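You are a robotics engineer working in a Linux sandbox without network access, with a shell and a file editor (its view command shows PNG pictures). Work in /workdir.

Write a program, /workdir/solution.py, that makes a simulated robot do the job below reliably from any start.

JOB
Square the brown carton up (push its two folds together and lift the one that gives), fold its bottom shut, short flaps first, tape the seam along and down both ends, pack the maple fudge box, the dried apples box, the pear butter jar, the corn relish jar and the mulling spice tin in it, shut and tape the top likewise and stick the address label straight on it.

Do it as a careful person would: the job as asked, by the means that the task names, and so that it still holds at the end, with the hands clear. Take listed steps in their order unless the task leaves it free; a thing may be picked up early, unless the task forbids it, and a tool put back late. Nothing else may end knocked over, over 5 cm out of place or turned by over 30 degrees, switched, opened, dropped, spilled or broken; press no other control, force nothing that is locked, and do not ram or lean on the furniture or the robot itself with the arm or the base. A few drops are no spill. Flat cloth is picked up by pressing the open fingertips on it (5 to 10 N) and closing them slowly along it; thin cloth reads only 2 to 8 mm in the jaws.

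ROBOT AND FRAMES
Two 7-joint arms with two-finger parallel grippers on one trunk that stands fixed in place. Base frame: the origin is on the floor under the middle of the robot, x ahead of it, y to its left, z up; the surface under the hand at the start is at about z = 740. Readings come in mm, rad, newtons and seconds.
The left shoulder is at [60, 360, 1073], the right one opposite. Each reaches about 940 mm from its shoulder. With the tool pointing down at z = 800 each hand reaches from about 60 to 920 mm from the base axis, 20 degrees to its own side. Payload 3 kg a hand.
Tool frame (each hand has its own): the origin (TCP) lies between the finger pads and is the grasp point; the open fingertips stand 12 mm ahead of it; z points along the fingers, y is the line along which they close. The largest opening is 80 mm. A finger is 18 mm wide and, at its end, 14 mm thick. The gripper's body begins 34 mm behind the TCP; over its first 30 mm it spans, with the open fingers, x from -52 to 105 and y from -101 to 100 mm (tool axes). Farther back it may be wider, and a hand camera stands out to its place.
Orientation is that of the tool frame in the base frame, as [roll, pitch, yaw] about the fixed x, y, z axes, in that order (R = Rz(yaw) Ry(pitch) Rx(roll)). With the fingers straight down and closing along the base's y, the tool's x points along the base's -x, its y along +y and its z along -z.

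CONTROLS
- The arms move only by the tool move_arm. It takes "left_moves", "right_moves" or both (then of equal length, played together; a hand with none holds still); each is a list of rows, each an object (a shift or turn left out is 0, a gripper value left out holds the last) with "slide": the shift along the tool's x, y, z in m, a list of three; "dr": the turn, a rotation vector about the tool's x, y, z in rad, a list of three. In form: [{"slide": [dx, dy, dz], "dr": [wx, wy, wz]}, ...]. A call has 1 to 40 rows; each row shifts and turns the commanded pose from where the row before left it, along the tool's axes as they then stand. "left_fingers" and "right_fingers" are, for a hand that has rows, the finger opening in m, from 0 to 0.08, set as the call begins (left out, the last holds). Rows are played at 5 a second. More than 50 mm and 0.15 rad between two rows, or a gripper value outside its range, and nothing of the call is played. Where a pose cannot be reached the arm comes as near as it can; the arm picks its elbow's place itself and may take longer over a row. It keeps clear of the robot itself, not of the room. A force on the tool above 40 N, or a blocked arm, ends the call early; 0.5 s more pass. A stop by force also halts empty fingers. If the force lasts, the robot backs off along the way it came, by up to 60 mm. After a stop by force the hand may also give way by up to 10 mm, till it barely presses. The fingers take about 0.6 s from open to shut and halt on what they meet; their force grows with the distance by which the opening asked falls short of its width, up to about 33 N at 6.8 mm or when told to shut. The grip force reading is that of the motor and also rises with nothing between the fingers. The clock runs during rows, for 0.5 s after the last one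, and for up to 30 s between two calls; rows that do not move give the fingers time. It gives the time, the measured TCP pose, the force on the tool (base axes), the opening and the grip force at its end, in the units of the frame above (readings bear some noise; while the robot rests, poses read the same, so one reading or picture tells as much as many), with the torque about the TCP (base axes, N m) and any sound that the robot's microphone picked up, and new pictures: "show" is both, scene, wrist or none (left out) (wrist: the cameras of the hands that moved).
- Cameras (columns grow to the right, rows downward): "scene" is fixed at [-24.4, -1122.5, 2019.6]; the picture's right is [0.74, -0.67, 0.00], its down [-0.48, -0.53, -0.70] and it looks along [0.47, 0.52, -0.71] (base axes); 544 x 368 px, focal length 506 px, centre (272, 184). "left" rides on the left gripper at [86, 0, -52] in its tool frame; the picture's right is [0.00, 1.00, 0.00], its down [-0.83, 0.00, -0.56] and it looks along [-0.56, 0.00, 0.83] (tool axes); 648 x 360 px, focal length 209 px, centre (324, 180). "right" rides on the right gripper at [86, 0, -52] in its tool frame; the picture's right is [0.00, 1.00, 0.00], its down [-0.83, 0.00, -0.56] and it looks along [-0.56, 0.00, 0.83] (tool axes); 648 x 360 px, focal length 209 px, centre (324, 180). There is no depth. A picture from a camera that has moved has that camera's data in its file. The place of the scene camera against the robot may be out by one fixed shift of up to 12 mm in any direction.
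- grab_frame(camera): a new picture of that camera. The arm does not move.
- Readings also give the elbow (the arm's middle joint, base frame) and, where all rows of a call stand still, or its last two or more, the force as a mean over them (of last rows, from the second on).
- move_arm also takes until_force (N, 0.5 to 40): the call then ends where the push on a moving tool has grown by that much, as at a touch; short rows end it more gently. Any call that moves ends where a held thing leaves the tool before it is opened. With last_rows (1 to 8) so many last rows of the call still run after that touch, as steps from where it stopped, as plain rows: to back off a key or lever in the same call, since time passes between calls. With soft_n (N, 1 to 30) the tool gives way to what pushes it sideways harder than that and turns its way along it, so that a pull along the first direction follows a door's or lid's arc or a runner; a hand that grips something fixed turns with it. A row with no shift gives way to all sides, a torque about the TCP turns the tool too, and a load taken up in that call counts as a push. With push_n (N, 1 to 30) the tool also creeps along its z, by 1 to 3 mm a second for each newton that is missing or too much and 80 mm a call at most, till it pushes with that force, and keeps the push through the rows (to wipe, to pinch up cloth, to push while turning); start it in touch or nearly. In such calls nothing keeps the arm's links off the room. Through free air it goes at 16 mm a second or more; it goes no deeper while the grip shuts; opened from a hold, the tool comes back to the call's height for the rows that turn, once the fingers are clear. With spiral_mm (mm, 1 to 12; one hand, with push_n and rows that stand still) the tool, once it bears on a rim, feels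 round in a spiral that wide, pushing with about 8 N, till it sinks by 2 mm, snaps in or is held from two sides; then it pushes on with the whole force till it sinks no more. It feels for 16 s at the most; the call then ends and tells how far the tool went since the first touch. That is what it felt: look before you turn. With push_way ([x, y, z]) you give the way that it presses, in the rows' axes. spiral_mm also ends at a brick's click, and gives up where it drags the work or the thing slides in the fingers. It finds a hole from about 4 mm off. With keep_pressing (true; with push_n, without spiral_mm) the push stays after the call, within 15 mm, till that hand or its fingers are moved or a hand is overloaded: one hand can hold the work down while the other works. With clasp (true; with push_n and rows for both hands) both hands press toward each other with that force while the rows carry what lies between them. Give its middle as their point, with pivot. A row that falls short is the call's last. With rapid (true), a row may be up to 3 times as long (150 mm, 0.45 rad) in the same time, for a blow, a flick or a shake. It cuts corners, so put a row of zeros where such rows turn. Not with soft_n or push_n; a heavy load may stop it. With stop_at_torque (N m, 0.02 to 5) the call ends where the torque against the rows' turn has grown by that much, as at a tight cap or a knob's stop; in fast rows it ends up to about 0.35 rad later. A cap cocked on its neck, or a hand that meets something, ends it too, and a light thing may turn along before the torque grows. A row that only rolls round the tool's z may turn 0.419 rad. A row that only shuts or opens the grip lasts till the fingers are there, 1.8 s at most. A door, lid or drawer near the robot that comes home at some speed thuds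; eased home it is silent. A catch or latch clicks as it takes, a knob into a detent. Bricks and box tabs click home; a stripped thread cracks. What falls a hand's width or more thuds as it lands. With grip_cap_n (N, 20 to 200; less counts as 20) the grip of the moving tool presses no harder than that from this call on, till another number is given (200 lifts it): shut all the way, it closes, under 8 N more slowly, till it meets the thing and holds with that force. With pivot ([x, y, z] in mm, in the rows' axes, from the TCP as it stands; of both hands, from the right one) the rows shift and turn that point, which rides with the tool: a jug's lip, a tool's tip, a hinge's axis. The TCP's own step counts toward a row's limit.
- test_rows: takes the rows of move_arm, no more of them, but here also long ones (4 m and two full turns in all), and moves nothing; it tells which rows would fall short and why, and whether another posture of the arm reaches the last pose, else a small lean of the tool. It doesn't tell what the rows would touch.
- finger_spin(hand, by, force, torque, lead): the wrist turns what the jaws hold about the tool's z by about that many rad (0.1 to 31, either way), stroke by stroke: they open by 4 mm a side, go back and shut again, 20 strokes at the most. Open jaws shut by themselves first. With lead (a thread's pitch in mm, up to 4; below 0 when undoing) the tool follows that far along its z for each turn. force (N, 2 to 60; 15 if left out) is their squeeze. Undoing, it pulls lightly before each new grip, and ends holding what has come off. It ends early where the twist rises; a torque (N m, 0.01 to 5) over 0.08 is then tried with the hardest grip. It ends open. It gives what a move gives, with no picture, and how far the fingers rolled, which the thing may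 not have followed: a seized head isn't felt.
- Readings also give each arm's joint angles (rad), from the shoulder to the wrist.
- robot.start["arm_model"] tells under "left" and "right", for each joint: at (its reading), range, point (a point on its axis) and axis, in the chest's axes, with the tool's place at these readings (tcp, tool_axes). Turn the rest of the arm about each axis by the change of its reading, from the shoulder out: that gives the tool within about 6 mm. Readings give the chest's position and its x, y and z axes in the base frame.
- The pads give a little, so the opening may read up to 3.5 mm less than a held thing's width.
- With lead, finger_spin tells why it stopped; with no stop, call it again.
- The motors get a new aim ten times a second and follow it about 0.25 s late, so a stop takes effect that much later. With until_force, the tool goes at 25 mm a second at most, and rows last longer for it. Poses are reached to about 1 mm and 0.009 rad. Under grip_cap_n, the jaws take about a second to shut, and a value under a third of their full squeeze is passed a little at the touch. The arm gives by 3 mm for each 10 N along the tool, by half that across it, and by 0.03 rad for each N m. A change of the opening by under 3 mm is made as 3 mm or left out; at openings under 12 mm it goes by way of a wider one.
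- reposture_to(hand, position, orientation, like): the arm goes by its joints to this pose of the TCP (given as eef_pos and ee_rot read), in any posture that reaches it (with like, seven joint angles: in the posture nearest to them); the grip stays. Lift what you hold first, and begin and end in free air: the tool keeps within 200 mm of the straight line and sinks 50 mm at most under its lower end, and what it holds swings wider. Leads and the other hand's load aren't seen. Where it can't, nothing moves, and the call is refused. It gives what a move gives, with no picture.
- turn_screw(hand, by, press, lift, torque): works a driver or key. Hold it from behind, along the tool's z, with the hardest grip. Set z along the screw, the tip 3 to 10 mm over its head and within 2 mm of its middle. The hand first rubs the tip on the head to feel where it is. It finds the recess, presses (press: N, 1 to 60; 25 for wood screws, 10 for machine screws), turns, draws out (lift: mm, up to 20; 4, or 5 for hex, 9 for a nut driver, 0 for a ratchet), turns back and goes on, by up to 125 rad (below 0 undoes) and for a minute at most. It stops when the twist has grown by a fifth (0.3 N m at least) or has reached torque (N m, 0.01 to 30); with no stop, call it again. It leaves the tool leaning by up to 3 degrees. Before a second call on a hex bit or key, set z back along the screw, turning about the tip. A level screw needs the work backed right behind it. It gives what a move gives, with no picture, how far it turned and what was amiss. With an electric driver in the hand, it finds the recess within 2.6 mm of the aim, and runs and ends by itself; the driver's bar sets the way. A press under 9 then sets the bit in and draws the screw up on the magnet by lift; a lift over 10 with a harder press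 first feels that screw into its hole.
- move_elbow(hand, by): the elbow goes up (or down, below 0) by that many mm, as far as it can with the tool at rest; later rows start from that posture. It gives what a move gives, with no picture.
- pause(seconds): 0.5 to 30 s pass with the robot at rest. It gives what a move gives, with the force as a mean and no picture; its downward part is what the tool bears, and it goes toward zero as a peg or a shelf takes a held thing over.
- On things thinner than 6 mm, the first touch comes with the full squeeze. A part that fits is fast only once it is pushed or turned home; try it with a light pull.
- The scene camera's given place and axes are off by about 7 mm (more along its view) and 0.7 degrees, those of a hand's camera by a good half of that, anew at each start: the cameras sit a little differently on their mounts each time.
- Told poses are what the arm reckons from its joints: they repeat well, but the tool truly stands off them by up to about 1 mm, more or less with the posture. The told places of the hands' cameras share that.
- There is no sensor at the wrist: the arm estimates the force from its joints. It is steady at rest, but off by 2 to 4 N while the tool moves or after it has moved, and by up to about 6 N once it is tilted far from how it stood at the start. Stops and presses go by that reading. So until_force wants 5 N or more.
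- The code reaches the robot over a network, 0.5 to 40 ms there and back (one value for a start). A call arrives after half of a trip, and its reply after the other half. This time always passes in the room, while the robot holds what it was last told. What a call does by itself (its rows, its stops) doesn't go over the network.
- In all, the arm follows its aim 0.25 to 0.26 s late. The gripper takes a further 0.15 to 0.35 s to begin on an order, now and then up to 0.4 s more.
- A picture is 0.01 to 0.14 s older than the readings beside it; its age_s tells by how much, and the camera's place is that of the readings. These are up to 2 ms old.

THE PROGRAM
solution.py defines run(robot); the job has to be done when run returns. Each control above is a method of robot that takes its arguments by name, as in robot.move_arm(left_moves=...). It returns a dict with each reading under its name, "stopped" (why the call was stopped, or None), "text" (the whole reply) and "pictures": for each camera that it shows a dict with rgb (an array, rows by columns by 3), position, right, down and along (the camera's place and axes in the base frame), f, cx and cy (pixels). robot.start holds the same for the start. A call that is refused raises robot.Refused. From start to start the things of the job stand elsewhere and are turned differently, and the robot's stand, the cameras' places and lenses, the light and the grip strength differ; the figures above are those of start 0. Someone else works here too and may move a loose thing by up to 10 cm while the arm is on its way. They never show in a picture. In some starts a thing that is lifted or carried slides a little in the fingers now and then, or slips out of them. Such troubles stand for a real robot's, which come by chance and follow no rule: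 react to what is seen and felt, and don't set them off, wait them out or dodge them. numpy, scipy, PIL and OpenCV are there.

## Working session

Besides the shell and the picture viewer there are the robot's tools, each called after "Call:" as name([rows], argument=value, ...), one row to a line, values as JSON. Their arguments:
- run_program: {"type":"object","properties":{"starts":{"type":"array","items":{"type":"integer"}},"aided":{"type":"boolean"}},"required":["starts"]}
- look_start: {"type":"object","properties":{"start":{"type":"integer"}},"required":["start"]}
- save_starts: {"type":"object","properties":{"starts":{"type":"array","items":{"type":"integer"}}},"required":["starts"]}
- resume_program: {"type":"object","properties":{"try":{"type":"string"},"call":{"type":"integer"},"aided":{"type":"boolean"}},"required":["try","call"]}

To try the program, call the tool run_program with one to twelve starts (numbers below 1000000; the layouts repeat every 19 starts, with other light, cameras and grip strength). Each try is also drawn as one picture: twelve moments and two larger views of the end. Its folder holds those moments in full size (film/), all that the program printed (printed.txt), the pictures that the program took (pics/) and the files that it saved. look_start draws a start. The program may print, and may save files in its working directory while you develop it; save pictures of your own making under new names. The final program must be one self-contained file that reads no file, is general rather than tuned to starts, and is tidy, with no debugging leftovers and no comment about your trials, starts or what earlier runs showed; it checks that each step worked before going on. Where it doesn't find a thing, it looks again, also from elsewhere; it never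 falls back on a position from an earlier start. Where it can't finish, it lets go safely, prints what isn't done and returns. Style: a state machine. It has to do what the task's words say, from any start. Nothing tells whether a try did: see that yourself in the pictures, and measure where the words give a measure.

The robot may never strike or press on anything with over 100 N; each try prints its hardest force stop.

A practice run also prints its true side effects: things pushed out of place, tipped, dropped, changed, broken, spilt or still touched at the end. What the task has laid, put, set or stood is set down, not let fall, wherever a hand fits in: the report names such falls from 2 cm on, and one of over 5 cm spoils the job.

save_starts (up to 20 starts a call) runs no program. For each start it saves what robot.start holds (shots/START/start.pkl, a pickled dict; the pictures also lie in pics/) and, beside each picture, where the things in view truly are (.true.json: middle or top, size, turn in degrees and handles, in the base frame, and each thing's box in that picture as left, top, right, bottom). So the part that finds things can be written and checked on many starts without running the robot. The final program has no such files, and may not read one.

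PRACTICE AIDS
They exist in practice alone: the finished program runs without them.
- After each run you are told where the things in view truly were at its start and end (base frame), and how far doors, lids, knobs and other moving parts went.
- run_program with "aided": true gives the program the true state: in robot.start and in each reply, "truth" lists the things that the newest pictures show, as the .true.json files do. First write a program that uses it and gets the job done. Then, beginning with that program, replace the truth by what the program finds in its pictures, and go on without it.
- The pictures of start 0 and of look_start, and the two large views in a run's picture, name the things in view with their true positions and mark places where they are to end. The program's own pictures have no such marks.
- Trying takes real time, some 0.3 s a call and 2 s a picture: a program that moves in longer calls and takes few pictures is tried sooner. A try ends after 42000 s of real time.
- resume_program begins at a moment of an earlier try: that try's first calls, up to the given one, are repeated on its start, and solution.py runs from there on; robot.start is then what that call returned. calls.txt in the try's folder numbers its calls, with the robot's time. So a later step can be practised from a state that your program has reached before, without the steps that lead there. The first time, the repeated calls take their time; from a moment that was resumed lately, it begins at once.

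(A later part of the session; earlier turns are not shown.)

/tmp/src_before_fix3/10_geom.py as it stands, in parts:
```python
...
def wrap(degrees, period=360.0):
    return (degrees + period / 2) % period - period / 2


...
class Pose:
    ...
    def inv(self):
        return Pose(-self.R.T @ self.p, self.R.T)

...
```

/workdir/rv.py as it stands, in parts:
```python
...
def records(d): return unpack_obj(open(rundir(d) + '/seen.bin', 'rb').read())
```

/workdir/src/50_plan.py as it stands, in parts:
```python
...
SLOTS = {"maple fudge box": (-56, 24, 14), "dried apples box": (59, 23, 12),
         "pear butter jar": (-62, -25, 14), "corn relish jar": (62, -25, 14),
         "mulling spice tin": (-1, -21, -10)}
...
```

```bash
cd /workdir && sed -n 260,524p src/60_skills.py
```

```text
        carton = self.carton
        return Pose(carton.frame.at(-30, 270, self.free_height - TABLE), down(carton.inward(RIGHT_SIDE), 15))

    def watch(self, flaps=None, skews=(0,)):
        """Measures the carton from two opposite corners, and gives the views."""
        self.travel({hand: self.watch_pose(hand) for hand in HANDS}, fingers=dict.fromkeys(HANDS, 80))
        views = self.eyes.look(*HANDS)
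        self.see_carton(views, flaps, skews)
        return views

    def approach(self, hovers, fingers):
        """Brings hands to poses that go by the carton's place; tells whether it has stayed there."""
        self.travel(hovers, fingers=fingers)
        return self.see_carton(self.eyes.look(*HANDS))

    def on_flap(self, side, angle, radius, tilt, along=0.0, edge=None):
        """The pose with the fingertips on the outer face of an upper flap, were it at this angle."""
        if edge is None:
            edge = np.interp(angle + tilt - 90, (-8, 8), (-9, 9))
        return tips_at(self.carton.on_flap(side, angle, radius, along), down(self.carton.inward(side), tilt), edge)

    def on_top(self, side, x, y, height, tilt=0.0):
        """The pose with the fingertips over the shut top, the hand leaning toward a side."""
        return tips_at(self.carton.over(x, y, height), down(self.carton.inward(side), tilt), edge=9 if tilt else 0)

    def pinch_flap(self, hand, *poses):
        require(self.body.go(hand, *poses, step=10, until_force=10), "the fingers met the flap's edge")
        require(2 < self.body.grip(hand, 0) < 6, "the flap is not in the jaws")

    def carry_by_flap(self, side, goal):
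        """Pinches an upright flap with the right hand and takes the carton to a goal."""
        carton, body = self.carton, self.body

        def pinch(radius):
            angle = carton.upper[side]
            return Pose(carton.on_flap(side, angle, radius, face=0), down(carton.inward(side) + 90))

        self.stand_by(LEFT)
        if self.approach({RIGHT: pinch(110)}, {RIGHT: 40}):
            self.pinch_flap(RIGHT, pinch(110), pinch(60))
            start = body.aim[RIGHT]
            end = goal @ carton.frame.inv() @ start
            body.go(RIGHT, start.moved(EZ * 3), end.moved(EZ * 3), end, step=10, swing=4)
            carton.frame = goal
            body.grip(RIGHT, 40)
            body.shift(RIGHT, EZ * 60, step=20)
            self.watch()

    def draw_along(self, hand, goal):
        """Draws the carton to a goal with a hand that presses on its top."""
        self.body.go(hand, goal @ self.carton.frame.inv() @ self.body.aim[hand], step=8, swing=3)
        self.carton.frame = goal

    def press_flaps(self):
        """Has the left hand bear on the shut flaps hard enough to hold the carton."""
        for _ in range(7):
            if self.body.force(LEFT)[2] > HOLDING_PUSH:
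                return
            self.body.shift(LEFT, EZ * -2.5, step=3)
        raise Trouble("the left hand is not on the flaps")

    def see_label(self, views):
        """Finds the label on its feeder; tells whether it has stayed where it was."""
        before = self.layout.label
        frame = find_label(views, self.layout.around(before @ Pose(EX * LABEL_LONG / 2), 110))
        require(frame, "the label is not on its feeder")
        self.layout.label = frame
        return within(frame, before, 8, 4)

    # ---- the tape gun

    @property
    def held_gun(self):
        return self.body.pose(RIGHT) @ self.gun_grip.inv()

    def hand_reaches(self, pose, spare=18.0):
        """Whether the right hand reaches a pose at the gun, and the one over it, with so many mm to spare."""
        return all(self.body.reaches(RIGHT, place, spare) for place in (pose, pose.raised(835)))

    def see_gun(self, views):
        """Finds the gun near where it last lay; tells whether it has stayed there."""
        before = self.layout.gun
        frame, score = fit(gun_solids(), before, views, 110, 15)
        if score < 0.5:
            frame = find_gun(views, self.layout.around(before, 300))
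        require(frame, "the tape gun is not where it was")
        self.layout.gun, stayed = frame, within(frame, before, 8, 4)
        if self.gun_stowed and not stayed:
            self.layout.gun_home = frame
        return stayed

    def look_at_gun(self):
        """Looks at the gun from above, with the hand no farther out than it easily reaches."""
        shoulder = self.body.chain[RIGHT].points[1]
        way = (self.layout.gun.at(60, 0, 0) - shoulder) * (1, 1, 0)
        pose = Pose(shoulder + unit(way) * min(np.linalg.norm(way), 720), down(yaw_of(way), 10)).raised(930)
        self.body.travel({RIGHT: pose}, 835, fingers={RIGHT: 50})
        self.see_gun(self.eyes.look(RIGHT))

    def close_on_gun(self, grip, run_up=0.0):
        """Closes the right hand on the gun's handle; gives False if the gun was moved meanwhile."""
        body = self.body
        body.travel({RIGHT: (self.layout.gun @ grip).raised(835)}, 835, fingers={RIGHT: 50})
        if not self.see_gun(self.eyes.look(RIGHT)):
            return False
        pose, self.gun_stowed = self.layout.gun @ grip, False
        first, last = (pose.moved(self.layout.gun.R[:, 0] * run_up * share) for share in (-1, 0.7))
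        require(body.go(RIGHT, first.raised(835), first.moved(EZ * 8), step=10, until_force=12),
                "the fingers met the tape gun")
        body.settle(RIGHT)
        body.go(RIGHT, first.moved(EZ * 2), last.moved(EZ * 2), last.moved(-EZ), step=3, opening=32)
        require(abs(body.grip(RIGHT, 0, grip_cap_n=200) - 22) < 3, "the tape gun is not in the jaws")
        return True

    def lift_gun(self):
        """Tells whether the right hand has lifted the gun."""
        if not self.close_on_gun(GUN_GRIP, run_up=8):
            return False
        self.gun_grip = GUN_GRIP
        self.body.shift(RIGHT, EZ * 22, step=5)
        return True

    def open_from_gun(self):
        self.body.grip(RIGHT, 50)
        self.body.go(RIGHT, self.body.aim[RIGHT].raised(835), step=20)

    def tow_gun(self, goal):
        """Takes the gun's handle with the fingertips and slides it over the table toward a goal."""
        start = self.layout.gun
        for share, spare, grip in itertools.product((1, 0.5, 0.25), (18, 0), GUN_TOWS):
            end = start.toward(goal, share)
            if self.hand_reaches(start @ grip, spare) and self.hand_reaches(end @ grip, spare):
                if self.close_on_gun(grip):
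                    self.body.go(RIGHT, end @ grip, step=8, swing=3)
                    self.layout.gun = end
                    self.open_from_gun()
                return
        raise Trouble("the tape gun lies out of reach")

    def gun_places(self):
        """The places at which the hand easily takes the gun up or lays it down, from the nearest to its own."""
        way = unit((self.body.chain[RIGHT].points[1] - self.layout.gun_home.p) * (1, 1, 0))
        places = (self.layout.gun_home.moved(way * mm) for mm in range(0, 400, 6))
        yield from (place for place in places if self.hand_reaches(place @ GUN_GRIP, 25))
        yield GUN_READY.raised(TABLE)

    def see_gun_hanging(self, views):
        """Finds how the gun has settled in the jaws: how far it droops and how far it has slid."""
        def settled(droop, slide):
            return GUN_GRIP.swung(GUN_GRIP.at(0, 0, -6), EY, -droop).moved(-EX * slide)

        def score(how, spread):
            return edge_score(gun_solids()[2:], self.body.pose(RIGHT) @ settled(*how).inv(), views, 4.0, (), spread)[0]

        best = vec(0, 0)
        for spread, steps in ((2, (range(-6, 18), range(-3, 25, 3))), (0, (np.arange(-1, 1.1, 0.25), range(-2, 3)))):
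            best = max((best + step for step in itertools.product(*steps)), key=lambda how: score(how, spread))
        self.gun_grip = settled(*best)
        return best, score(best, 0)

    def swing_gun(self, goal):
        """Turns the gun between lying and hanging, low over the table."""
        poses = [self.body.aim[RIGHT].toward(goal, share) for share in np.linspace(0.1, 1, 10)]
        lows = [min(part.corners[:, 2].min() for part in gun_solids(pose @ self.gun_grip.inv())) for pose in poses]
        self.body.go(RIGHT, *(pose.moved(EZ * max(0, TABLE + 35 - low)) for pose, low in zip(poses, lows)),
                     step=24, swing=4)

    def gun_beside(self, gap):
        """The pose that has the gun hanging beside the carton, a gap away from its right wall."""
        return self.roller_pose(-50, -22, 0).moved(self.carton.frame.R[:, 1] * (HALF_WIDE + BOARD + ROLLER[2] + gap))

    def return_gun(self):
        """Takes the gun off the carton and back the way it came, and lays it down."""
        body = self.body
        if self.held_gun.R[2, 2] < 0.9:
            x, y, _ = self.carton.frame.inv() @ self.held_gun @ ROLLER
            if y < 100:
                away = 35 if x > HALF_LONG + 8 else -15 if x < -HALF_LONG else 0
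                with contextlib.suppress(Trouble):
                    body.shift(RIGHT, self.carton.frame.R[:, 0] * away + EZ * 12, step=6)
                body.go(RIGHT, self.roller_pose(x + away, 30, 0), self.gun_beside(65).moved(EZ * 52),
                        self.gun_beside(65), step=20, swing=4)
                if np.abs(body.joints(RIGHT) - self.hanging_joints).max() > 0.2:
                    body.rest(RIGHT, body.aim[RIGHT], self.hanging_joints)
            try:
                self.swing_gun(GUN_READY @ self.gun_grip)
            except Trouble:
                require(body.width(RIGHT) > 15, "the tape gun has slipped out")
                body.rest(RIGHT, (GUN_READY @ self.gun_grip).moved(EZ * 100))
        for place in self.gun_places():
            pose = place @ self.gun_grip
            way = body.aim[RIGHT].raised(pose.p[2] + 35), pose.moved(EZ * 20)
            if body.can_go(RIGHT, *way, pose):
                break
        body.go(RIGHT, *way, step=15, swing=4)
        body.settle(RIGHT)
        body.go(RIGHT, pose.moved(EZ * 10), pose, step=3, until_force=12)
        require(body.width(RIGHT) > 15, "the tape gun has slipped out")
        self.layout.gun, self.gun_grip = place, None
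        self.open_from_gun()

    def roller_pose(self, x, height, lean):
        """The pose that has the gun's roller at a point along the seam, the gun leaning forward."""
        seam = self.carton.frame.R[:, 0]
        s, c = sin_cos(lean)
        R = axes(np.cross(EZ, seam), -EZ * c - seam * s)
        return Pose(self.carton.over(x, 0, height) - R @ ROLLER, R) @ self.gun_grip

    def roll(self, *points, step=4.0, swing=3.0):
        """Moves the roller through points (x, height, lean); the gun turns about it."""
        roller = Pose(self.gun_grip.inv() @ ROLLER)
        keys = [self.body.aim[RIGHT] @ roller] + [self.roller_pose(*point) @ roller for point in points]
        poses = [a.toward(b, share) @ roller.inv() for a, b in zip(keys, keys[1:])
                 for share in np.linspace(0, 1, 2 + int(a.gap(b)[1] / 7))[1:]]
        self.body.go(RIGHT, *poses, step=step, swing=swing)

    def roller_push(self, way):
        """How hard the roller presses one way, given as (along the seam, up)."""
        return (self.carton.frame.R.T @ (self.idle - self.body.force(RIGHT)))[[0, 2]] @ way

    def bear_on(self, point, lean, way, give, push):
        """Advances the roller from free air to a surface, and gives how far along the way that is."""
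        point, way = vec(*point), vec(*way)
        self.body.settle(RIGHT)
        self.idle = self.body.force(RIGHT)
        for _ in range(12):
            self.roll((*point, lean), step=3)
            if self.roller_push(way) > push:
                return (point @ way - give * self.roller_push(way)) * way.sum()
            point += way * 3
        raise Trouble("the roller does not meet the carton")

    def climb(self, lean, width, aside):
        """Presses the tape on up the far end, step by step; tells whether it came off the roll to the last.

        The seam is taken to lie so many mm aside of where it was thought to be.
        """
        body, height = self.body, -LEG
        self.carton.frame = self.carton.frame @ Pose(EY * aside)
        self.roll((-ROLLER_OUT - 2, height, lean), step=8)
        while True:
            self.roll((6 - ROLLER_OUT, height, lean))
            before = body.width(RIGHT)
            for depth in (9.5, 13):
                if self.roller_push((1, 0)) < 4.2 and body.width(RIGHT) < before + 0.35:
                    self.roll((depth - ROLLER_OUT, height - 1.5, lean), step=2)
            left = TWIST_SAG * np.clip(body.width(RIGHT) - width, 0, 2) - height
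            if left > 36:
                body.sounds.clear()
            if left < 5:
                return body.sounds["rip"] > 0 and not body.sounds["snap"]
            height += min(8, left - 2)

    def roll_pressing(self, keys, depth):
        """Rolls through keys (x, height, lean, facing), as much deeper as the push needs; gives that depth.

        At x and height the roller would just touch, and facing is the angle under the seam in which it presses.
        """
        width = self.body.width(RIGHT)
        for x, height, lean, facing in keys:
            s, c = sin_cos(facing)
            self.roll((x + c * depth, height - s * depth, lean), step=5)
            require(self.roller_push((s, c)) < 6.5 or self.body.width(RIGHT) < width + 1, "the roller is caught")
            depth += 0.8 * END_GIVE * (ROLLER_PUSH - self.roller_push((c, -s)))
        return depth
```

```bash
cd /workdir && sed -n 1,300p src/70_job.py
```

```text
# ---------------------------------------------------------------- the job

ENDS = {LEFT: NEAR_END, RIGHT: FAR_END}
SIDES = {LEFT: LEFT_SIDE, RIGHT: RIGHT_SIDE}
STEPS = ("square the carton up", "fold the bottom shut", "tape the bottom", "pack the goods",
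         "fold the top shut", "tape the top", "stick the label on")
PATIENCE = 5
LABEL_Y = -28.0
# The least angle at which short flaps stay out of the way of the long ones.
SHORT_FLAPS_SET = 47
# How the hands come down beside the carton to clasp it: height, dip and gap.
CLASP_WAY = ((250, 55, 70), (190, 35, 45), (134, 20, 20), (104, 16, 12))
# Where the roller is (x, height, lean) when the left camera looks at the gun.
GUN_SHOWN = (-70, 38, -10)


def nip(frame, along, height, pitch=40.0):
    """The pose with the fingertips at the edge of a sheet that runs along the x of a frame."""
    s, c = sin_cos(pitch)
    return tips_at(frame.at(along, 0, height), axes(frame.R[:, 0] * c - EZ * s, frame.R[:, 1]))


def clasp(frame, height, rolled, dip, gap):
    """The poses of two hands whose fingertips are a gap away from the long walls."""
    across = frame.R[:, 1]
    reach = HALF_WIDE + BOARD + gap + 9 * abs(sin_cos(dip)[0])
    return {hand: tips_at(frame.at(0, side * reach, height),
                          turn(across, -rolled) @ down(yaw_of(-side * across), 90 - dip))
            for hand, side in ((LEFT, -1), (RIGHT, 1))}


class Job(Skills):
    """The state machine: each state does one step, checks it and gives the name of the next."""

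    def __init__(self, robot):
        super().__init__(robot)
        self.state = self.resume = "survey"
        self.troubles = collections.Counter()
        self.visits = collections.Counter()
        self.done = set()
        self.shots, self.tools = [], []

    def step(self):
        """Runs one state. After a mishap the job goes on at the state that resume names."""
        state = self.state
        self.visits[state] += 1
        if state != "recover":
            self.resume = state
        try:
            require(self.visits[state] <= 30, "the step does not come to an end")
            self.state = getattr(self, state)()
        except (Trouble, self.body.robot.Refused) as trouble:
            print("%s: %s" % (state.replace("_", " "), trouble))
            self.troubles[state] += 1
            self.state = "recover" if self.troubles[state] <= PATIENCE else "give_up"

    def recover(self):
        """Gets the hands free and looks where everything is now, from other places if it has to.

        While only the gun makes trouble, the left hand stays on the flaps.
        """
        if self.resume in ("check_flaps", "fetch_gun", "stow_gun"):
            self.let_go([RIGHT])
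            return self.resume
        self.let_go()
        if self.layout:
            self.look_round([STATIONS[(k - self.troubles["recover"]) % len(STATIONS)] for k in range(3)])
        return self.resume

    def give_up(self):
        with contextlib.suppress(Trouble, self.body.robot.Refused):
            self.let_go()
        return "report"

    def report(self):
        missing = [step for step in STEPS if step not in self.done]
        print("Not done: " + "; ".join(missing) if missing else "The parcel is done.")

    # ---- making room

    def survey(self):
        """Looks at the table, from one more place each time, and plans where the work is done."""
        seen = len(self.shots) // 2
        for station in STATIONS[seen:max(3, seen + 1)]:
            self.shots += self.visit(station)
            self.tools += [(self.body.pose(hand), self.body.width(hand)) for hand in HANDS]
        require(self.eyes.calibrate(self.shots, self.tools), "the cameras do not see the finger pads")
        views = [self.eyes.develop(shot) for shot in self.shots]
        front, left = find_table_edges(views)
        area = front, 950, -500, left
        label, flat = find_label(views, area), find_flat_carton(views, area)
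        gun = find_gun(views, (front, 950, -900, -300))
        require(label and flat and gun, "the label, the carton or the tape gun is not in sight")
        taken, goods = feeder_solids(label) + gun_solids(gun), the_goods()
        for good in goods:
            _, good.frame = find_good(views, good.shape, area, taken)
            require(good.frame, "the %s is not in sight" % good.name)
            taken += good.solids()
        self.layout = Layout(self.body, (front, left), label, gun, flat, goods)
        self.shots = []
        return "clear"

    def clear(self):
        """Moves one good out of the way, till all stand where they can be packed from."""
        goods = [good for good in self.layout.goods if not self.layout.is_ready(good)]
        if not goods:
            return "drag"
        self.make_ready(sorted(goods, key=lambda good: -good.frame.p[1]))
        return "clear"

    def drag(self):
        """Draws the flat carton to where its near flaps stand out over the table's edge."""
        layout, body = self.layout, self.body

        def palm(frame, height):
            return tips_at(frame.at(110, 0, height), down(frame.yaw + 90))

        self.stand_by(LEFT)
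        top = 2 * HALF_WIDE * sin_cos(self.opened)[0]
        self.travel({RIGHT: palm(layout.flat, top + 155)}, fingers={RIGHT: 80})
        self.see_lying(self.eyes.look(RIGHT), [self.opened], 110)
        off = layout.flat_site.inv() @ layout.flat
        if abs(off.p[0]) < 12 and abs(off.p[1]) < 5 and abs(off.yaw) < 3:
            return "square" if self.opened < 14 else "stand"
        body.go(RIGHT, palm(layout.flat, top + 67))
        if self.see_lying(self.eyes.look(RIGHT), [self.opened], 110):
            require(body.go(RIGHT, palm(layout.flat, 22), step=10, until_force=20), "the fingers met something")
            body.go(RIGHT, palm(layout.flat, 5), step=4)
            path = drag_path(layout.flat, layout.flat_site, layout.obstacles())
            body.go(RIGHT, *(palm(frame, 5) for frame in path), step=12, swing=3)
            layout.flat = layout.flat_site
            body.go(RIGHT, palm(layout.flat, top + 45), step=15)
            if self.opened > 8:
                body.go(RIGHT, palm(layout.flat, top + 155))
                self.see_lying(self.eyes.look(RIGHT), np.arange(2, self.opened + 5, 8), 60)
        return "drag"

    # ---- squaring up

    def at_fold(self, hand, x, height, tilt=0.0):
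        """The pose with the fingertips against a fold of the lying carton."""
        flat = self.layout.flat
        return tips_at(flat.at(x, 0, height), down(flat.yaw + (180 if hand == RIGHT else 0), tilt), edge=-9)

    def lifting_fold(self, opened, inward=0.0, under=22.0):
        """The pose that has the right fold raised by an angle, the fingertips some way under it."""
        s, c = sin_cos(opened)
        radius = np.interp(opened, (80, 100), (150, 140))
        lower = np.interp(opened, (75, 100), (under, -3))
        return self.at_fold(RIGHT, HALF_LONG - inward + radius * c + BOARD * s, radius * s - lower)

    def square(self):
        """Pushes the two folds together and lifts the right one, which gives."""
        body = self.body

        def push(keys, **options):
            return body.follow({LEFT: [self.at_fold(LEFT, *left) for left, _ in keys],
                                RIGHT: [self.at_fold(RIGHT, *right) for _, right in keys]}, **options)

        def arc(angles):
            tilts = [min(28, angle / 2) for angle in angles]
            inward = np.interp(angles, (18, 30, 45), (12, 7, 5))
            body.follow({LEFT: [self.at_fold(LEFT, -110, 1 + 9 * tilt / 28, tilt) for tilt in tilts],
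                         RIGHT: [self.lifting_fold(*key, 7) for key in zip(angles, inward)]}, step=12, swing=4)

        self.resume = "clear"
        self.travel({LEFT: self.at_fold(LEFT, -122, 70), RIGHT: self.at_fold(RIGHT, 272, 70)},
                    fingers=dict.fromkeys(HANDS, 60))
        if not self.see_lying(self.eyes.look(*HANDS), [self.opened], 110):
            return "drag"
        require(push([((-122, 70), (272, 70)), ((-120, 6), (270, 6))], step=10, until_force=12),
                "the fingers met something beside the carton")
        push([((-112, 3, -1), (260, 2, 2)), ((-108, -2, -1), (254, 2, 2)), ((-108, -2, -1), (224, 2, 2))], step=2)
        require(body.force(RIGHT) @ self.layout.flat.R[:, 0] > 12, "the folds are not between the hands")
        push([((-108, 0.3 * tilt - 2, tilt), (224, height, -tilt)) for height, tilt in
              ((2, 0), (6, 0), (10, 1), (15, 2), (20, 3), (25, 4), (30, 6), (40, 9))], step=2, swing=1)
        arc(np.arange(21, 76, 3))
        arc(np.arange(72, 23, -3))
        push([((-125, 12, 10), (262, 58, 0)), ((-135, 140, 0), (280, 140, 0))], step=15)
        self.see_lying(self.eyes.look(*HANDS), np.arange(2, 50, 6))
        require(self.opened > 14, "the carton has not opened")
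        return "stand"

    def stand(self):
        """Holds the carton by a flap, bends it past square so that it stays open, and stands it up."""
        layout, body = self.layout, self.body

        def pinch(inside):
            flat = layout.flat
            return Pose(flat.at(35, inside - LONG_HINGE - FLAP, 2), axes(flat.R[:, 1], -flat.R[:, 0]))

        self.resume = "clear"
        self.travel({LEFT: self.at_fold(LEFT, -135, 160), RIGHT: self.at_fold(RIGHT, 280, 140)})
        body.go(LEFT, pinch(-55).raised(900), pinch(-30), opening=28)
        body.settle(LEFT)
        self.see_lying(self.eyes.look(*HANDS), self.opened + np.array([-4, 0, 4]))
        require(pinch(10 + TIP).p[0] < layout.front - 2, "the flap does not stand out over the table's edge")
        self.pinch_flap(LEFT, pinch(-24), pinch(10))
        outward = layout.flat.R[:, 0]
        first = self.lifting_fold(self.opened).moved(outward * 15)
        body.go(RIGHT, first.moved(outward * 15 + EZ * 60), first, step=20, opening=60)
        body.go(RIGHT, *map(self.lifting_fold, np.linspace(self.opened, 135, 22)), step=15)
        body.wait(8)
        body.go(RIGHT, *map(self.lifting_fold, range(130, 59, -5)), step=15)
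        body.go(RIGHT, body.aim[RIGHT].moved(outward * 50), body.aim[RIGHT].moved(outward * 130 + EZ * 80))
        self.see_lying(self.eyes.look(RIGHT), np.arange(20, 105, 6))
        require(self.opened > 60, "the carton does not stay open")
        self.stand_by(RIGHT)

        grip, hinge = body.aim[LEFT], -outward
        body.shift(LEFT, EZ * 80, step=12)
        body.go(LEFT, *(Pose(grip.p + shift, turn(hinge, angle) @ grip.R)
                        for shift, angle in (((16, 30, 208), 45), ((36, 50, 288), 90))), step=15, swing=4)
        site = layout.first_site

        def hanging(height, lean):
            s, c = sin_cos(self.opened)
            return Pose(site.at(HALF_WIDE * c - 42, HALF_WIDE * s + 3, height), turn(site.R[:, 0], lean) @ down(FIRST_YAW + 178))

        body.go(LEFT, hanging(285, 3), step=15, swing=5)
        require(body.width(LEFT) > 2, "the carton has slipped out")
        self.carton, self.resume = Carton(site, self.opened), "bottom_short"
        body.go(LEFT, hanging(258, 3), hanging(251, 0), step=4, until_force=8)
        body.grip(LEFT, 30)
        body.go(LEFT, hanging(330, 0))
        return "bottom_short"

    # ---- shutting

    def bottom_short(self):
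        """Pushes both short flaps down at once, from the ends, which also keeps the carton square."""
        carton, body, site = self.carton, self.body, self.layout.first_site

        def pushing(angle, radius, tilt=68):
            return {hand: self.on_flap(end, angle, radius, tilt) for hand, end in ENDS.items()}

        self.watch(dict.fromkeys(ENDS.values(), (-10, 90)), range(-4, 5))
        if min(carton.upper[end] for end in ENDS.values()) > SHORT_FLAPS_SET:
            require(abs(carton.skew - 90) < 8, "the carton is not square")
            self.done.add("square the carton up")
            return "turn"
        if not within(carton.frame, site, 28, 4):
            self.carry_by_flap(RIGHT_SIDE, site)
        elif self.approach(pushing(-28, 125, 20), dict.fromkeys(HANDS, 60)):
            body.together([pushing(-28, 125, 20), pushing(-26, 62)], step=20)
            body.together([pushing(*key) for key in ((-8, 57), (14, 56), (30, 38), (50, 37), (70, 36),
                                                     (90, 34), (105, 32, 65), (118, 30, 61))], step=5)
            body.together([pushing(90, 32), pushing(40, 42), pushing(-25, 72, 55), pushing(-26, 140, 20)], step=20)
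            carton.skew, carton.upper[FAR_END], carton.upper[NEAR_END] = 89, 55, 55
        return "bottom_short"

    def turn(self):
        """Takes the carton to where it is taped."""
        if within(self.carton.frame, self.layout.tape_site, 12, 3):
            return "long_flaps"
        self.carry_by_flap(RIGHT_SIDE, self.layout.tape_site)
        return "turn"

    def hook(self, angle, radius):
        """The pose that has one left finger on the left flap and the other over the right one."""
        finger = self.carton.frame.R[:, 1] * (40 + np.clip(angle / 3, 0, 4))
        return tips_at(self.carton.on_flap(LEFT_SIDE, angle, radius, 62) + finger,
                       down(self.carton.inward(NEAR_END), 28), edge=9)

    def long_flaps(self):
        """Folds the long flaps over the short ones, and leaves the left hand on them."""
        carton, body, hook = self.carton, self.body, self.hook

        def over_short_flaps(height):
            return self.on_top(LEFT_SIDE, 0, -42, height)

        def right_flap(keys):
            return [self.on_flap(RIGHT_SIDE, *key, -28, 9 if key[0] > -40 else None) for key in keys]

        def left_flap(keys):
            return [self.on_flap(LEFT_SIDE, *key, 20) for key in keys]

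        if min(carton.upper[side] for side in SIDES.values()) > 35:
            return "shut_again"
        if not self.approach({LEFT: over_short_flaps(110), RIGHT: right_flap([(-50, 170, 40)])[0]},
                             {LEFT: 80, RIGHT: 70}):
            return "long_flaps"
        if carton.upper[RIGHT_SIDE] < -15:
            keys = [(-95, 120, 55), (-98, 58, 60), (-75, 56, 62), (-50, 58, 68), (-25, 54, 74), (0, 62, 78)]
        else:
            keys = [(-30, 100, 65), (-22, 72, 78), (0, 68, 78)]
        keys += [(15, 62, 78), (30, 57, 78), (45, 53, 78), (62, 49, 82), (78, 45, 86), (94, 42, 89)]
        body.go(RIGHT, *right_flap(keys[:2]), step=30)
        if carton.upper[LEFT_SIDE] < 20:
            body.go(LEFT, over_short_flaps(110), over_short_flaps(55), step=30)
            body.go(LEFT, over_short_flaps(-7), step=8)
        body.go(RIGHT, *right_flap(keys[2:]), step=6)
        body.go(LEFT, over_short_flaps(120), step=20)
        if carton.upper[LEFT_SIDE] < -15:
            body.go(LEFT, *left_flap([(-40, 170, 20), (-95, 120, 50), (-98, 58, 55)]), step=30)
            body.go(LEFT, *left_flap([(angle, 56, 55) for angle in (-75, -50, -25, 0, 25)] + [(50, 52, 55)]), step=8)
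            body.go(LEFT, *left_flap([(0, 80, 50), (-10, 130, 30)]), step=30)
        body.go(LEFT, hook(-8, 125), hook(-20, 66), step=30)
```

```bash
cd /workdir && sed -n 300,512p src/70_job.py; sed -n 643,660p src/70_job.py; cat src/dbg.py; cat mk.sh
```

```text
        body.go(LEFT, hook(-8, 125), hook(-20, 66), step=30)
        body.go(LEFT, *(hook(*key) for key in ((0, 64), (20, 60), (45, 52), (70, 44), (92, 40))), step=6)
        across = carton.frame.R[:, 1]
        body.go(RIGHT, *(body.aim[RIGHT].moved(EZ * 8 + across * out) for out in (3, 73)), step=30)
        body.shift(LEFT, EZ * -7, step=4)
        if not within(carton.frame, self.layout.tape_site, 20, 5):
            body.shift(RIGHT, across * 130)
        return "check_flaps"

    def shut_again(self):
        """Presses both long flaps down from above, once they have been folded."""
        shut = self.hook(92, 40)
        self.resume = "long_flaps"
        if not self.approach({LEFT: shut.moved(EZ * 90), RIGHT: self.beside()}, dict.fromkeys(HANDS, 80)):
            return "shut_again"
        self.body.go(LEFT, shut.moved(EZ * 45), step=20)
        self.body.go(LEFT, shut.moved(EZ * -7), step=5)
        return "check_flaps"

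    def check_flaps(self):
        """With the left hand on the flaps, draws the carton to where it is taped and measures it."""
        carton, body = self.carton, self.body
        self.resume, carton.upper = "long_flaps", list(SHUT)
        self.press_flaps()
        if not within(carton.frame, self.layout.tape_site, 20, 5):
            self.draw_along(LEFT, self.layout.tape_site)
        body.travel({RIGHT: self.watch_pose(RIGHT)}, TABLE + carton.top + 100, fingers={RIGHT: 80})
        self.see_carton(self.eyes.look(*HANDS), dict.fromkeys(SIDES.values(), (-30, 93)))
        require(min(carton.upper) > 75, "a long flap is not down")
        carton.upper = list(SHUT)
        self.done.add("fold the %s shut" % carton.upper_end)
        self.stand_by(RIGHT)
        return "fetch_gun"

    # ---- taping

    def fetch_gun(self):
        """Lifts the tape gun, after towing it nearer if it lies out of reach."""
        self.look_at_gun()
        if not self.hand_reaches(self.layout.gun @ GUN_GRIP):
            self.tow_gun(next(self.gun_places()))
        elif self.lift_gun():
            return "hang_gun"
        return "fetch_gun"

    def hang_gun(self):
        """Turns the roller downward, and undoes the gun's droop by laying its side against the carton."""
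        body = self.body
        self.resume = "check_flaps"
        self.press_flaps()
        body.go(RIGHT, GUN_READY @ self.gun_grip, step=15, swing=4)
        self.swing_gun(self.gun_beside(65))
        self.hanging_joints = body.joints(RIGHT)
        body.go(RIGHT, self.gun_beside(-2), step=5)
        body.go(RIGHT, self.gun_beside(15), self.gun_beside(15).moved(EZ * 65), step=15)
        return "start_tape"

    def start_tape(self):
        """Rolls the tape up the far end, listening whether it comes off the roll, and over the edge."""
        carton, body = self.carton, self.body
        self.resume = "long_flaps" if self.troubles["start_tape"] % 2 else "check_flaps"
        self.roll(GUN_SHOWN, step=20)
        self.see_gun_hanging(self.eyes.look(LEFT))
        width = body.width(RIGHT)
        lean = next((lean for lean in range(-56, -30, 4) if body.can_go(
            RIGHT, self.roller_pose(-140, 20, lean), self.roller_pose(-140, -LEG, lean - 1))), -30)
        self.roll((-138, 20, lean), (-138, -LEG, lean), step=15)
        self.roll((-134, -LEG, lean))
        touch = self.bear_on((-130, -LEG), lean, (1, 0), SIDE_GIVE, 3)
        self.gun_grip = self.gun_grip.moved(-EX * (touch + ROLLER_OUT) / sin_cos(lean)[0])
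        require(any(self.climb(lean, width, aside) for aside in (0, 0, -5, 10)), "the tape does not come off the roll")
        carton.taped = True
        body.sounds.clear()
        clear = ROLLER_RADIUS + TWIST_SAG * max(0, body.width(RIGHT) - width)
        self.roll((4 - ROLLER_OUT, clear, lean), (-104, clear + 4, 0.6 * lean), (-97, 17, -10))
        depth = ROLLER_RADIUS + USUAL_DEPTH - self.bear_on((-97, 13), -10, (0, -1), END_GIVE, 5)
        slid = USUAL_DEPTH - self.roll_pressing([(x, ROLLER_RADIUS, -10, 90) for x in (-92, -82, -60)], depth)
        require(body.sounds["rip"] and not body.sounds["snap"], "the tape has not come over the edge")
        self.gun_grip = self.gun_grip.moved(-EX * slid)
        carton.frame = carton.frame @ Pose(-EX * slid * sin_cos(lean)[0])
        return "run_tape"

    def run_tape(self):
        """Runs the tape along the seam and down the near end, and cuts it."""
        body, top = self.body, ROLLER_RADIUS
        seam, across, _ = self.carton.frame.R.T
        self.resume = "long_flaps"
        depth = self.roll_pressing([(x, top, -10, 90) for x in (-30, -4)], USUAL_DEPTH)

        body.shift(LEFT, EZ * 35 + seam * 20, step=8)
        body.settle(LEFT)
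        body.shift(LEFT, seam * 20 - across * 140, opening=20)
        body.go(LEFT, *(self.on_top(LEFT_SIDE, 30, *key, 55) for key in ((-110, 40), (-62, 12))), step=30)
        body.go(LEFT, self.on_top(LEFT_SIDE, 30, -62, -9, 55), step=4)

        stretch = [(x, top, lean, 90) for x, lean in ((18, -5), (38, 0), (63, 8), (83, 14), (98, 20))]
        depth = self.roll_pressing(stretch, depth)
        self.roll((112, top - depth, 30), (123, 2, 45), (125, -6, 65), (125, -8, 86))
        near = self.bear_on((121, -8), 86, (-1, 0), END_GIVE, 4)
        stretch = [(near, height, 86, 180) for height in (-12, -22, -38, -56)]
        near += USUAL_DEPTH - self.roll_pressing(stretch, USUAL_DEPTH)
        self.roll((near - 6, -56, 52))
        body.sounds.clear()
        for lean in (44, 39, 35, 31, 27):
            self.roll((near - 6 + (44 - lean) * 0.3, -56, lean), swing=2)
            if body.sounds["snap"]:
                return "stow_gun"
        raise Trouble("the tape has not been cut")

    def stow_gun(self):
        """Brings the tape gun back to its place."""
        layout = self.layout
        if self.gun_grip:
            self.return_gun()
        self.look_at_gun()
        if all(within(layout.gun @ part, layout.gun_home @ part, 34, 12) for part in (Pose(), Pose(EX * 130))):
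            self.gun_stowed = True
            return "check_tape"
        if within(layout.gun, layout.gun_home, 150, 40) or not self.hand_reaches(layout.gun @ GUN_GRIP):
            self.tow_gun(layout.gun_home)
        else:
            self.lift_gun()
        return "stow_gun"

    def check_tape(self):
        """Takes the hand off the flaps, and looks whether the tape covers the seam and reaches down both ends."""
        carton, step = self.carton, "tape the " + self.carton.upper_end
        self.body.go(LEFT, self.body.aim[LEFT].ahead(-30), step=8)
        self.stand_by(*HANDS)
        seam, *ends = carton.tape_shown(self.watch())
        self.visits[step] += 1
        if seam > 0.85 and min(ends) > 0.6:
            self.done.add(step)
        elif self.visits[step] < 3:
            print("A stretch of tape is missing.")
            return "long_flaps"
        return "label" if carton.lower == SHUT else "flip"

    # ---- packing

    def swivel(self):
        """Pushes the carton's far end round, so that the left hand reaches its side."""
        carton, body = self.carton, self.body

        def pushing(frame, height, dip, gap):
            return clasp(frame @ Pose(-EX * 45), height, 0, dip, gap)[RIGHT]

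        self.stand_by(LEFT)
        if self.approach({RIGHT: pushing(carton.frame, *CLASP_WAY[0])}, {RIGHT: 80}):
            body.go(RIGHT, *(pushing(carton.frame, *key) for key in CLASP_WAY), step=15)
            frames = [carton.frame.swung(carton.frame.at(140, 0, 0), EZ, angle) for angle in (0, 5, 10, 15)]
            body.go(RIGHT, *(pushing(frame, *CLASP_WAY[-1][:2], 0) for frame in frames), step=4)
            carton.frame = frames[-1]
            body.go(RIGHT, *(pushing(carton.frame, *key) for key in CLASP_WAY[::-1]), step=15)
            self.watch()
        return "flip"

    def flip(self):
        """Takes the carton between the fingertips of both hands and rolls it over."""
        carton, body = self.carton, self.body
        (low, dip, _), squeeze = CLASP_WAY[-1], -4.0
        high = carton.top - BOARD / 2 - low

        def way_down():
            return [clasp(carton.frame, height, 0, *key) for height, *key in CLASP_WAY]

        left = [poses[LEFT] for poses in way_down()]
        if not all(body.reaches(LEFT, pose, 15) for pose in (left[0].raised(self.free_height), *left)):
            return "swivel"
        if not self.approach(way_down()[0], dict.fromkeys(HANDS, 80)):
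            return "flip"
        start, goal = carton.frame, self.layout.pack_site
        body.together(way_down()[1:], step=15)
        body.settle(*HANDS)
        body.together([clasp(start, low, 0, dip, squeeze)], step=4)
        body.together([clasp(start, low + 40, 0, dip, squeeze)], step=6)
        body.together([clasp(start.toward(goal, min(1, rolled / 60)),
                             np.interp(rolled, (0, 40, 100, 180), (low + 40, 190, 180, high + 40)),
                             rolled, np.interp(rolled, (0, 90), (dip, -dip)), squeeze)
                       for rolled in range(10, 181, 10)], step=12, swing=4)
        body.together([clasp(goal, high, 180, -dip, squeeze)], step=6)
        body.together([clasp(goal, high, 180, -dip, 10)], step=4)
        carton.frame, carton.skew, carton.upper, carton.lower = goal, 180 - carton.skew, list(STRAIGHT), SHUT
        carton.taped, self.resume = False, "fold_out"
        body.together([clasp(goal, 150, 180, -25, 50), clasp(goal, 300, 180, -55, 110)])
        self.stand_by(*HANDS)
        self.watch(skews=range(-2, 3))
        return "fold_out"

    def fold_out(self):
        """Bends the long flaps outward, so that a hand fits into the carton."""
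        carton, body = self.carton, self.body

        def spreading(angle, radius):
            edge = np.interp(angle, (-100, -50), (-9, 9))
            return {hand: tips_at(carton.on_flap(side, angle, radius, face=-1), down(carton.inward(side), 15), edge)
                    for hand, side in SIDES.items()}

        site, room = self.layout.pack_site, clearance(pack_room(carton.frame), self.layout.obstacles())
        if not within(carton.frame, site, *((25, 8) if room > 2 else (6, 2))):
            self.carry_by_flap(RIGHT_SIDE, site)
            return "fold_out"
        if not self.approach(spreading(6, 115), dict.fromkeys(HANDS, 60)):
            return "fold_out"
        body.together([spreading(6, 115), spreading(8, 60)], step=15)
        body.together([spreading(*key) for key in ((0, 60), (-20, 58), (-45, 55), (-70, 52), (-90, 50),
                                                   (-105, 48), (-120, 46), (-135, 45), (-155, 45))], step=6)
        body.together([spreading(*key) for key in ((-120, 50), (-90, 55), (-60, 70), (-50, 130))], step=10)
        carton.upper = [-78, 0, -78, 0]
        self.watch(dict.fromkeys(SIDES.values(), (-110, 10)))
        require(max(carton.upper[side] for side in SIDES.values()) < -62, "a long flap has not stayed out")
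        return "pack"

        sheet = carton.find_label(self.watch())
        self.resume = "label"
        require(sheet, "the label is not on the carton")
        if abs(sheet.yaw) > 5:
            print("The label is %.0f degrees askew." % abs(sheet.yaw))
        self.done.add("stick the label on")
        return "finish"

    def finish(self):
        self.stand_by(*HANDS)
        return "report"


def run(robot):
    job = Job(robot)
    while job.state:
        job.step()


# ---------------------------------------------------------------- debugging
import io, pickle, base64, zlib, time, traceback
np.set_printoptions(precision=1, suppress=True, linewidth=200)
CHECKPOINT, STOP_AT, HOOK = None, (), None
TRUTH, NOW, RECORDS = {}, {}, []
def log(*a):
    with open("log.txt", "a") as f: print(*a, file=f)
def short(n):
    w = n.split()[2:]
    return ("k" if w[0] == "back" else w[0][0]) + w[1][0]
class Spy:
    def __init__(s, robot, n=0):
        s.robot, s.n, s.start, s.Refused, s.t, s.last = robot, n, robot.start, robot.Refused, 0, ""
    def __getattr__(s, name):
        def call(**k):
            try: r = getattr(s.robot, name)(**k)
            finally: s.n += 1
            s.t = r.get("time_s", s.t)
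            if name == "grab_frame":
                if s.last != name: NOW.clear()
                for t in r.get("truth", []): TRUTH[t["name"]] = NOW[t["name"]] = t
                r["pictures"][k["camera"]]["n"] = s.n
            elif name == "test_rows":
                log("  #%d test" % s.n, r["text"][:80].replace("\n", " "))
            else:
                out = "  #%d t=%.0f" % (s.n, s.t) + (" repose" if name == "reposture_to" else "")
                for h in HANDS:
                    if h + "_moves" in k or k.get("hand") == h:
                        p = np.array(r[h + "_eef_pos"])
                        out += " %s%s e%s F%s w%.1f" % (h[0].upper(), np.round(p).astype(int), p - s.body.aim[h].p, np.array(r[h + "_contact_force"]), r[h + "_width"]) + (" g%.0f" % r[h + "_grasp_force"] if h + "_fingers" in k and r[h + "_grasp_force"] > 5 else "")
                known = ("time_s", "left_", "right_", "chest", "left joints", "right joints", "stops so far")
                log(out, " | ".join(l for l in r["text"].split("\n") if not l.startswith(known))[:260])
            s.last = name
            return r
        return call
class Packer(pickle.Pickler):
    def persistent_id(s, o):
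        if isinstance(o, Spy): return "SPY"
        if isinstance(o, type) and o.__name__ in globals() and o.__module__ == Pose.__module__: return o.__name__
def pack_obj(o):
    f = io.BytesIO(); Packer(f).dump(o); return zlib.compress(f.getvalue())
def unpack_obj(b, spy=None):
    u = pickle.Unpickler(io.BytesIO(zlib.decompress(b))); u.persistent_load = lambda k: spy if k == "SPY" else globals()[k]
    return u.load()
_develop = Eyes.develop
def develop(s, shot):
    v = _develop(s, shot); v.meta = (shot[1].get("n"), shot[0], v.frame, s.gain[shot[0]], np.packbits(v.free)); return v
Eyes.develop = develop
def flaps_now():
    return " ".join(sorted("%s%d" % (short(n), t["now"]) for n, t in NOW.items() if "now" in t and n.startswith("brown carton") and t["now"] != 0))
def off(name, frame, key="centre"):
    t = NOW.get(name)
    return "-" if not t else "%s yaw%+.0f tilt%d" % (frame.inv() @ vec(*(t[key][0] if key == "handles" else t[key])), wrap(t["yaw"] - frame.yaw, 180), t["tilt"])
SCORE = [0]
_fit = fit
def fit(*a, **k):
    r = _fit(*a, **k); SCORE[0] = r[1]; return r
def spy_on(name, tell):
    inner = getattr(Skills, name)
    def outer(s, *a, **k):
        views = next(x for x in a if isinstance(x, list) and isinstance(x[0], View)); t0 = time.process_time()
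        rec = dict(kind=name, state=s.state, views=[v.meta for v in views], args=copy.deepcopy([x for x in a if x is not views]), carton=copy.deepcopy(s.carton), flat=s.layout.flat, gun=s.layout.gun, truth=dict(NOW))
        RECORDS.append(rec)
        try:
            r = inner(s, *a, **k); return r
        finally:
            rec["after"] = copy.deepcopy(s.carton)
            log(" >#%d %s %s sc%.2f %.1fs" % (s.body.robot.n, name, tell(s, *a), SCORE[0], time.process_time() - t0))
    setattr(Skills, name, outer)
spy_on("see_good", lambda s, g, *a: "%s %s %s true %s" % (g.name[:5], g.shape[:4] if g.fallen else "", g.frame.p[:2], off(g.name, g.frame)))
for _n in ("see_lying",): spy_on(_n, lambda s, *a: "%s %.1f op%d true %s %s" % (s.layout.flat.p[:2], s.layout.flat.yaw, s.opened, off("brown carton", s.layout.flat), flaps_now()))
spy_on("see_gun", lambda s, *a: "%s %.1f true %s" % (s.layout.gun.p[:2], s.layout.gun.yaw, off("red tape gun", s.layout.gun, "handles")))
spy_on("see_carton", lambda s, *a: "%s %.1f sk%d %s true %s %s" % (s.carton.frame.p[:2], s.carton.frame.yaw, s.carton.skew, np.array(s.carton.upper, int), off("brown carton", s.carton.frame), flaps_now()))
spy_on("see_label", lambda s, *a: "%s %.1f true %s" % (s.layout.label.p[:2], s.layout.label.yaw, off("address label", s.layout.label)))
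def tell_on(cls, name, tell):
    inner = getattr(cls, name)
    def outer(s, *a, **k):
        r = inner(s, *a, **k); log(" >", name, tell(s, r, *a)); return r
    setattr(cls, name, outer)
tell_on(Carton, "tape_shown", lambda s, r, *a: np.array(r) * 100)
tell_on(Carton, "find_label", lambda s, r, *a: r and "%s %.1f true %s" % (r.p, r.yaw, off("address label", s.frame)))
tell_on(Skills, "roll", lambda s, r, *a: "%s push %.1f %.1f" % (np.array(a[-1]), s.roller_push((1, 0)), s.roller_push((0, -1))))
def run(robot):
    if CHECKPOINT:
        spy = Spy(robot, CHECKPOINT[0]); job = unpack_obj(base64.b64decode(CHECKPOINT[1]), spy)
    else:
        spy = Spy(robot); job = Job(spy)
    spy.body = job.body
    if not hasattr(job.body, 'sounds'): job.body.sounds = collections.Counter()
    if job.carton and not hasattr(job.carton, 'taped'): job.carton.taped = False
    if HOOK: HOOK(job)
    while job.state and job.state not in STOP_AT:
        state = job.state; t0 = time.time()
        log("== %s #%d t=%.0f" % (state, spy.n, spy.t), *[np.degrees(job.body.joints(h)).astype(int) for h in HANDS])
        try: job.step()
        except Exception: print(traceback.format_exc()[-900:]); job.state = None
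        if state == "survey" and job.layout:
            L = job.layout; NOW.update(TRUTH)
            log(" > edges", L.front, L.left, "sites", L.flat_site.p[:2], L.pack_site.p[:2], "label", off("address label", L.label), "flat", off("brown carton", L.flat), "gun", off("red tape gun", L.gun, "handles"), *[off(g.name, g.frame)[:12] for g in L.goods])
        if job.state:
            job.body.state = {k: v for k, v in job.body.state.items() if k not in ("pictures", "truth")}
            open("ck_%d_%s.bin" % (spy.n, job.state), "wb").write(pack_obj(job))
        open("seen.bin", "wb").write(pack_obj(RECORDS))
        log("   (%.0f s)" % (time.time() - t0))
    print("ended #%d t=%.0f" % (spy.n, spy.t))
def _hang(s, views, _f=Skills.see_gun_hanging):
    t0 = time.process_time()
    RECORDS.append(dict(kind="hanging", views=[v.meta for v in views], tool=s.body.pose(RIGHT), truth=dict(NOW), carton=copy.deepcopy(s.carton)))
    r = _f(s, views); t = NOW.get("red tape gun"); G = s.body.pose(RIGHT) @ GUN_GRIP.inv()
    log(" >#%d hanging %s true %s %.1fs" % (s.body.robot.n, r, t and "%s %s in fit %s" % (G.inv() @ vec(*t["handles"][0]), G.inv() @ vec(*t["centre"]), s.held_gun.inv() @ vec(*t["centre"])), time.process_time() - t0))
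    RECORDS[-1]["grip"] = s.gun_grip
    return r
Skills.see_gun_hanging = _hang
#!/bin/bash
# mk.sh [stop states, comma separated | -] [checkpoint file | -] [extra file]
cd /workdir; cat src/[0-9]*.py src/dbg.py > solution.py
[ -n "$1" ] && [ "$1" != "-" ] && echo "STOP_AT = '$1'.split(',')" >> solution.py
if [ -n "$2" ] && [ "$2" != "-" ]; then f=$(ls $2 | head -1); n=$(basename $f | cut -d_ -f2); echo "CHECKPOINT = ($n, '$(base64 -w0 $f)')" >> solution.py; echo "resume $(basename $(dirname $f)) call $n"; fi
[ -n "$3" ] && cat $3 >> solution.py
python3 -c "import ast;ast.parse(open('solution.py').read())"
```

```bash
cd /workdir && cat rv.py | head -40; cat > /tmp/land.py <<'EOF'
import sys,glob
sys.path.insert(0,'/workdir')
from rv import *
for d in sorted(glob.glob('runs/10[45]_start*')):
    try: R=records(d.split('/')[-1])
    except Exception as e:
        try: R=records(d)
        except Exception as e: print(d,e); continue
    rs=[r for r in R if r['kind']=='see_carton' and r['state'] in('pack','top_short')]
    if not rs: continue
    out=d[5:]
    last={}
    for r in rs:
        c=r['truth'].get('brown carton')
        f=r['after'].frame
        for n,t in r['truth'].items():
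            if n in SLOTS:
                p=f.inv()@np.array(t['centre'])
                if abs(p[0])<105 and abs(p[1])<75 and p[2]<60 and n not in last: last[n]=(p,wrap(t['yaw']-f.yaw,180),t['tilt'])
    for n in SLOTS:
        if n in last:
            p,y,t=last[n]; out+=' | %s %+.0f %+.0f z%.0f y%+.0f t%d'%(n[:3],p[0]-SLOTS[n][0],p[1]-SLOTS[n][1],p[2],y if 'box' in n else 0,t)
    print(out)
EOF
python3 /tmp/land.py
```

```text
# helpers to replay pictures of a run offline
import glob, json, sys
from PIL import Image
for f in sorted(glob.glob('/workdir/src/[0-9]*.py')) + ['/workdir/src/dbg.py']: exec(compile(open(f).read(), f, 'exec'))
exec(open('/workdir/vis.py').read().split("def draw(")[1].join(["def draw(", ""]))
CAM = Pose((86, 0, -52), axes((-0.56, 0, 0.83), (0, 1, 0)))
def rundir(r): return sorted(glob.glob('/workdir/runs/%s*' % r))[0]
def ck(r, which='*'): return unpack_obj(open(sorted(glob.glob(rundir(r) + '/ck_%s*.bin' % which), key=lambda f: int(f.split('ck_')[1].split('_')[0]))[-1], 'rb').read())
def pics(r, cam='*'): return sorted(glob.glob(rundir(r) + '/pics/*_%s.png' % cam), key=lambda f: (int(f.split('/')[-1].split('_')[0]), f))
def load(f, job=None, opening=80):
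    p = json.load(open(f[:-3] + 'json')); p['rgb'] = np.array(Image.open(f).convert('RGB')); hand = f.split('_')[-1][:-4]
    raw = View(p); tool = raw.frame @ CAM.inv()
    v = View(p, job.eyes.mount[hand], job.eyes.gain[hand]) if job else raw
    v.cover(hand_solids(opening, tool)[:8]); v.tool = tool; v.name = f.split('/')[-1][:-4]
    return v
def pic_map(d):
    calls=[int(l.split()[0]) for l in open(rundir(d)+'/calls.txt') if 'grab_frame' in l]
    fs=[f for f in pics(d) if 'scene' not in f and not f.split('/')[-1].startswith('000')]
    return dict(zip(calls[::-1],fs[::-1]))
def rec_views(d, r):
    """views of a record, rebuilt from the run's pictures"""
    out = []; M = pic_map(d)
    for n, hand, frame, gain, free in r['views']:
        best = M[n]; assert hand in best
        p = json.load(open(best[:-3] + 'json')); p['rgb'] = np.array(Image.open(best).convert('RGB'))
        v = View(p, Pose(), gain); v.frame = frame; v.hand = hand; v.free = np.unpackbits(free)[:v.free.size].reshape(v.free.shape); v.name = best; out.append(v)
    return out
def records(d): return unpack_obj(open(rundir(d) + '/seen.bin', 'rb').read())
104_start43 | map +1 -2 z25 y+1 t0 | dri -0 -2 z29 y-1 t0 | pea +6 -6 z31 y+0 t0 | cor +0 +1 z31 y+0 t0 | mul +0 +0 z24 y+0 t0
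104_start60 | map +3 -2 z25 y+0 t0 | dri -3 +2 z29 y+2 t0 | pea +3 -1 z31 y+0 t0 | cor -1 +0 z31 y+0 t0 | mul +4 -0 z24 y+0 t0
104_start68 | map +4 -1 z25 y+1 t0 | dri -4 +2 z29 y+2 t0 | pea +4 +2 z31 y+0 t0 | cor -2 +1 z31 y+0 t0 | mul +2 +1 z25 y+0 t3
104_start69 | map -1 +1 z25 y-0 t0 | dri -4 -1 z29 y-2 t0 | pea +3 +1 z31 y+0 t0 | cor -4 +2 z31 y+0 t0 | mul -0 +0 z24 y+0 t0
105_start64 | map +4 -4 z25 y+0 t0 | dri -4 -3 z29 y-2 t0 | pea +8 -9 z31 y+0 t0 | cor -5 +2 z31 y+0 t0 | mul +4 -4 z24 y+0 t0
105_start71 | map +1 -1 z25 y-0 t0 | dri -2 -3 z29 y-1 t0 | pea +2 +1 z31 y+0 t0 | cor -0 -0 z31 y+0 t0 | mul +0 +1 z25 y+0 t3
105_start72 | map +2 +2 z25 y-0 t0 | dri +1 -1 z29 y-1 t0 | pea +3 +3 z31 y+0 t0 | cor -1 +1 z31 y+0 t0 | mul -2 -0 z24 y+0 t0
105_start73 | map +1 -2 z25 y+1 t0 | dri -4 -7 z29 y-0 t0 | pea +3 -1 z31 y+0 t0 | cor -4 -0 z31 y+0 t0 | mul +2 +0 z24 y+0 t0
105_start74 | map -0 +3 z25 y+1 t0 | dri -0 -2 z29 y-0 t0 | pea +1 +0 z31 y+0 t0 | cor -0 +1 z31 y+0 t0 | mul -3 +4 z25 y+0 t3
105_start75 | map +2 -1 z25 y+1 t0 | dri -5 -1 z29 y-1 t0 | pea +6 -6 z31 y+0 t0 | cor -10 +0 z31 y+0 t0 | mul +1 +1 z24 y+0 t0
```

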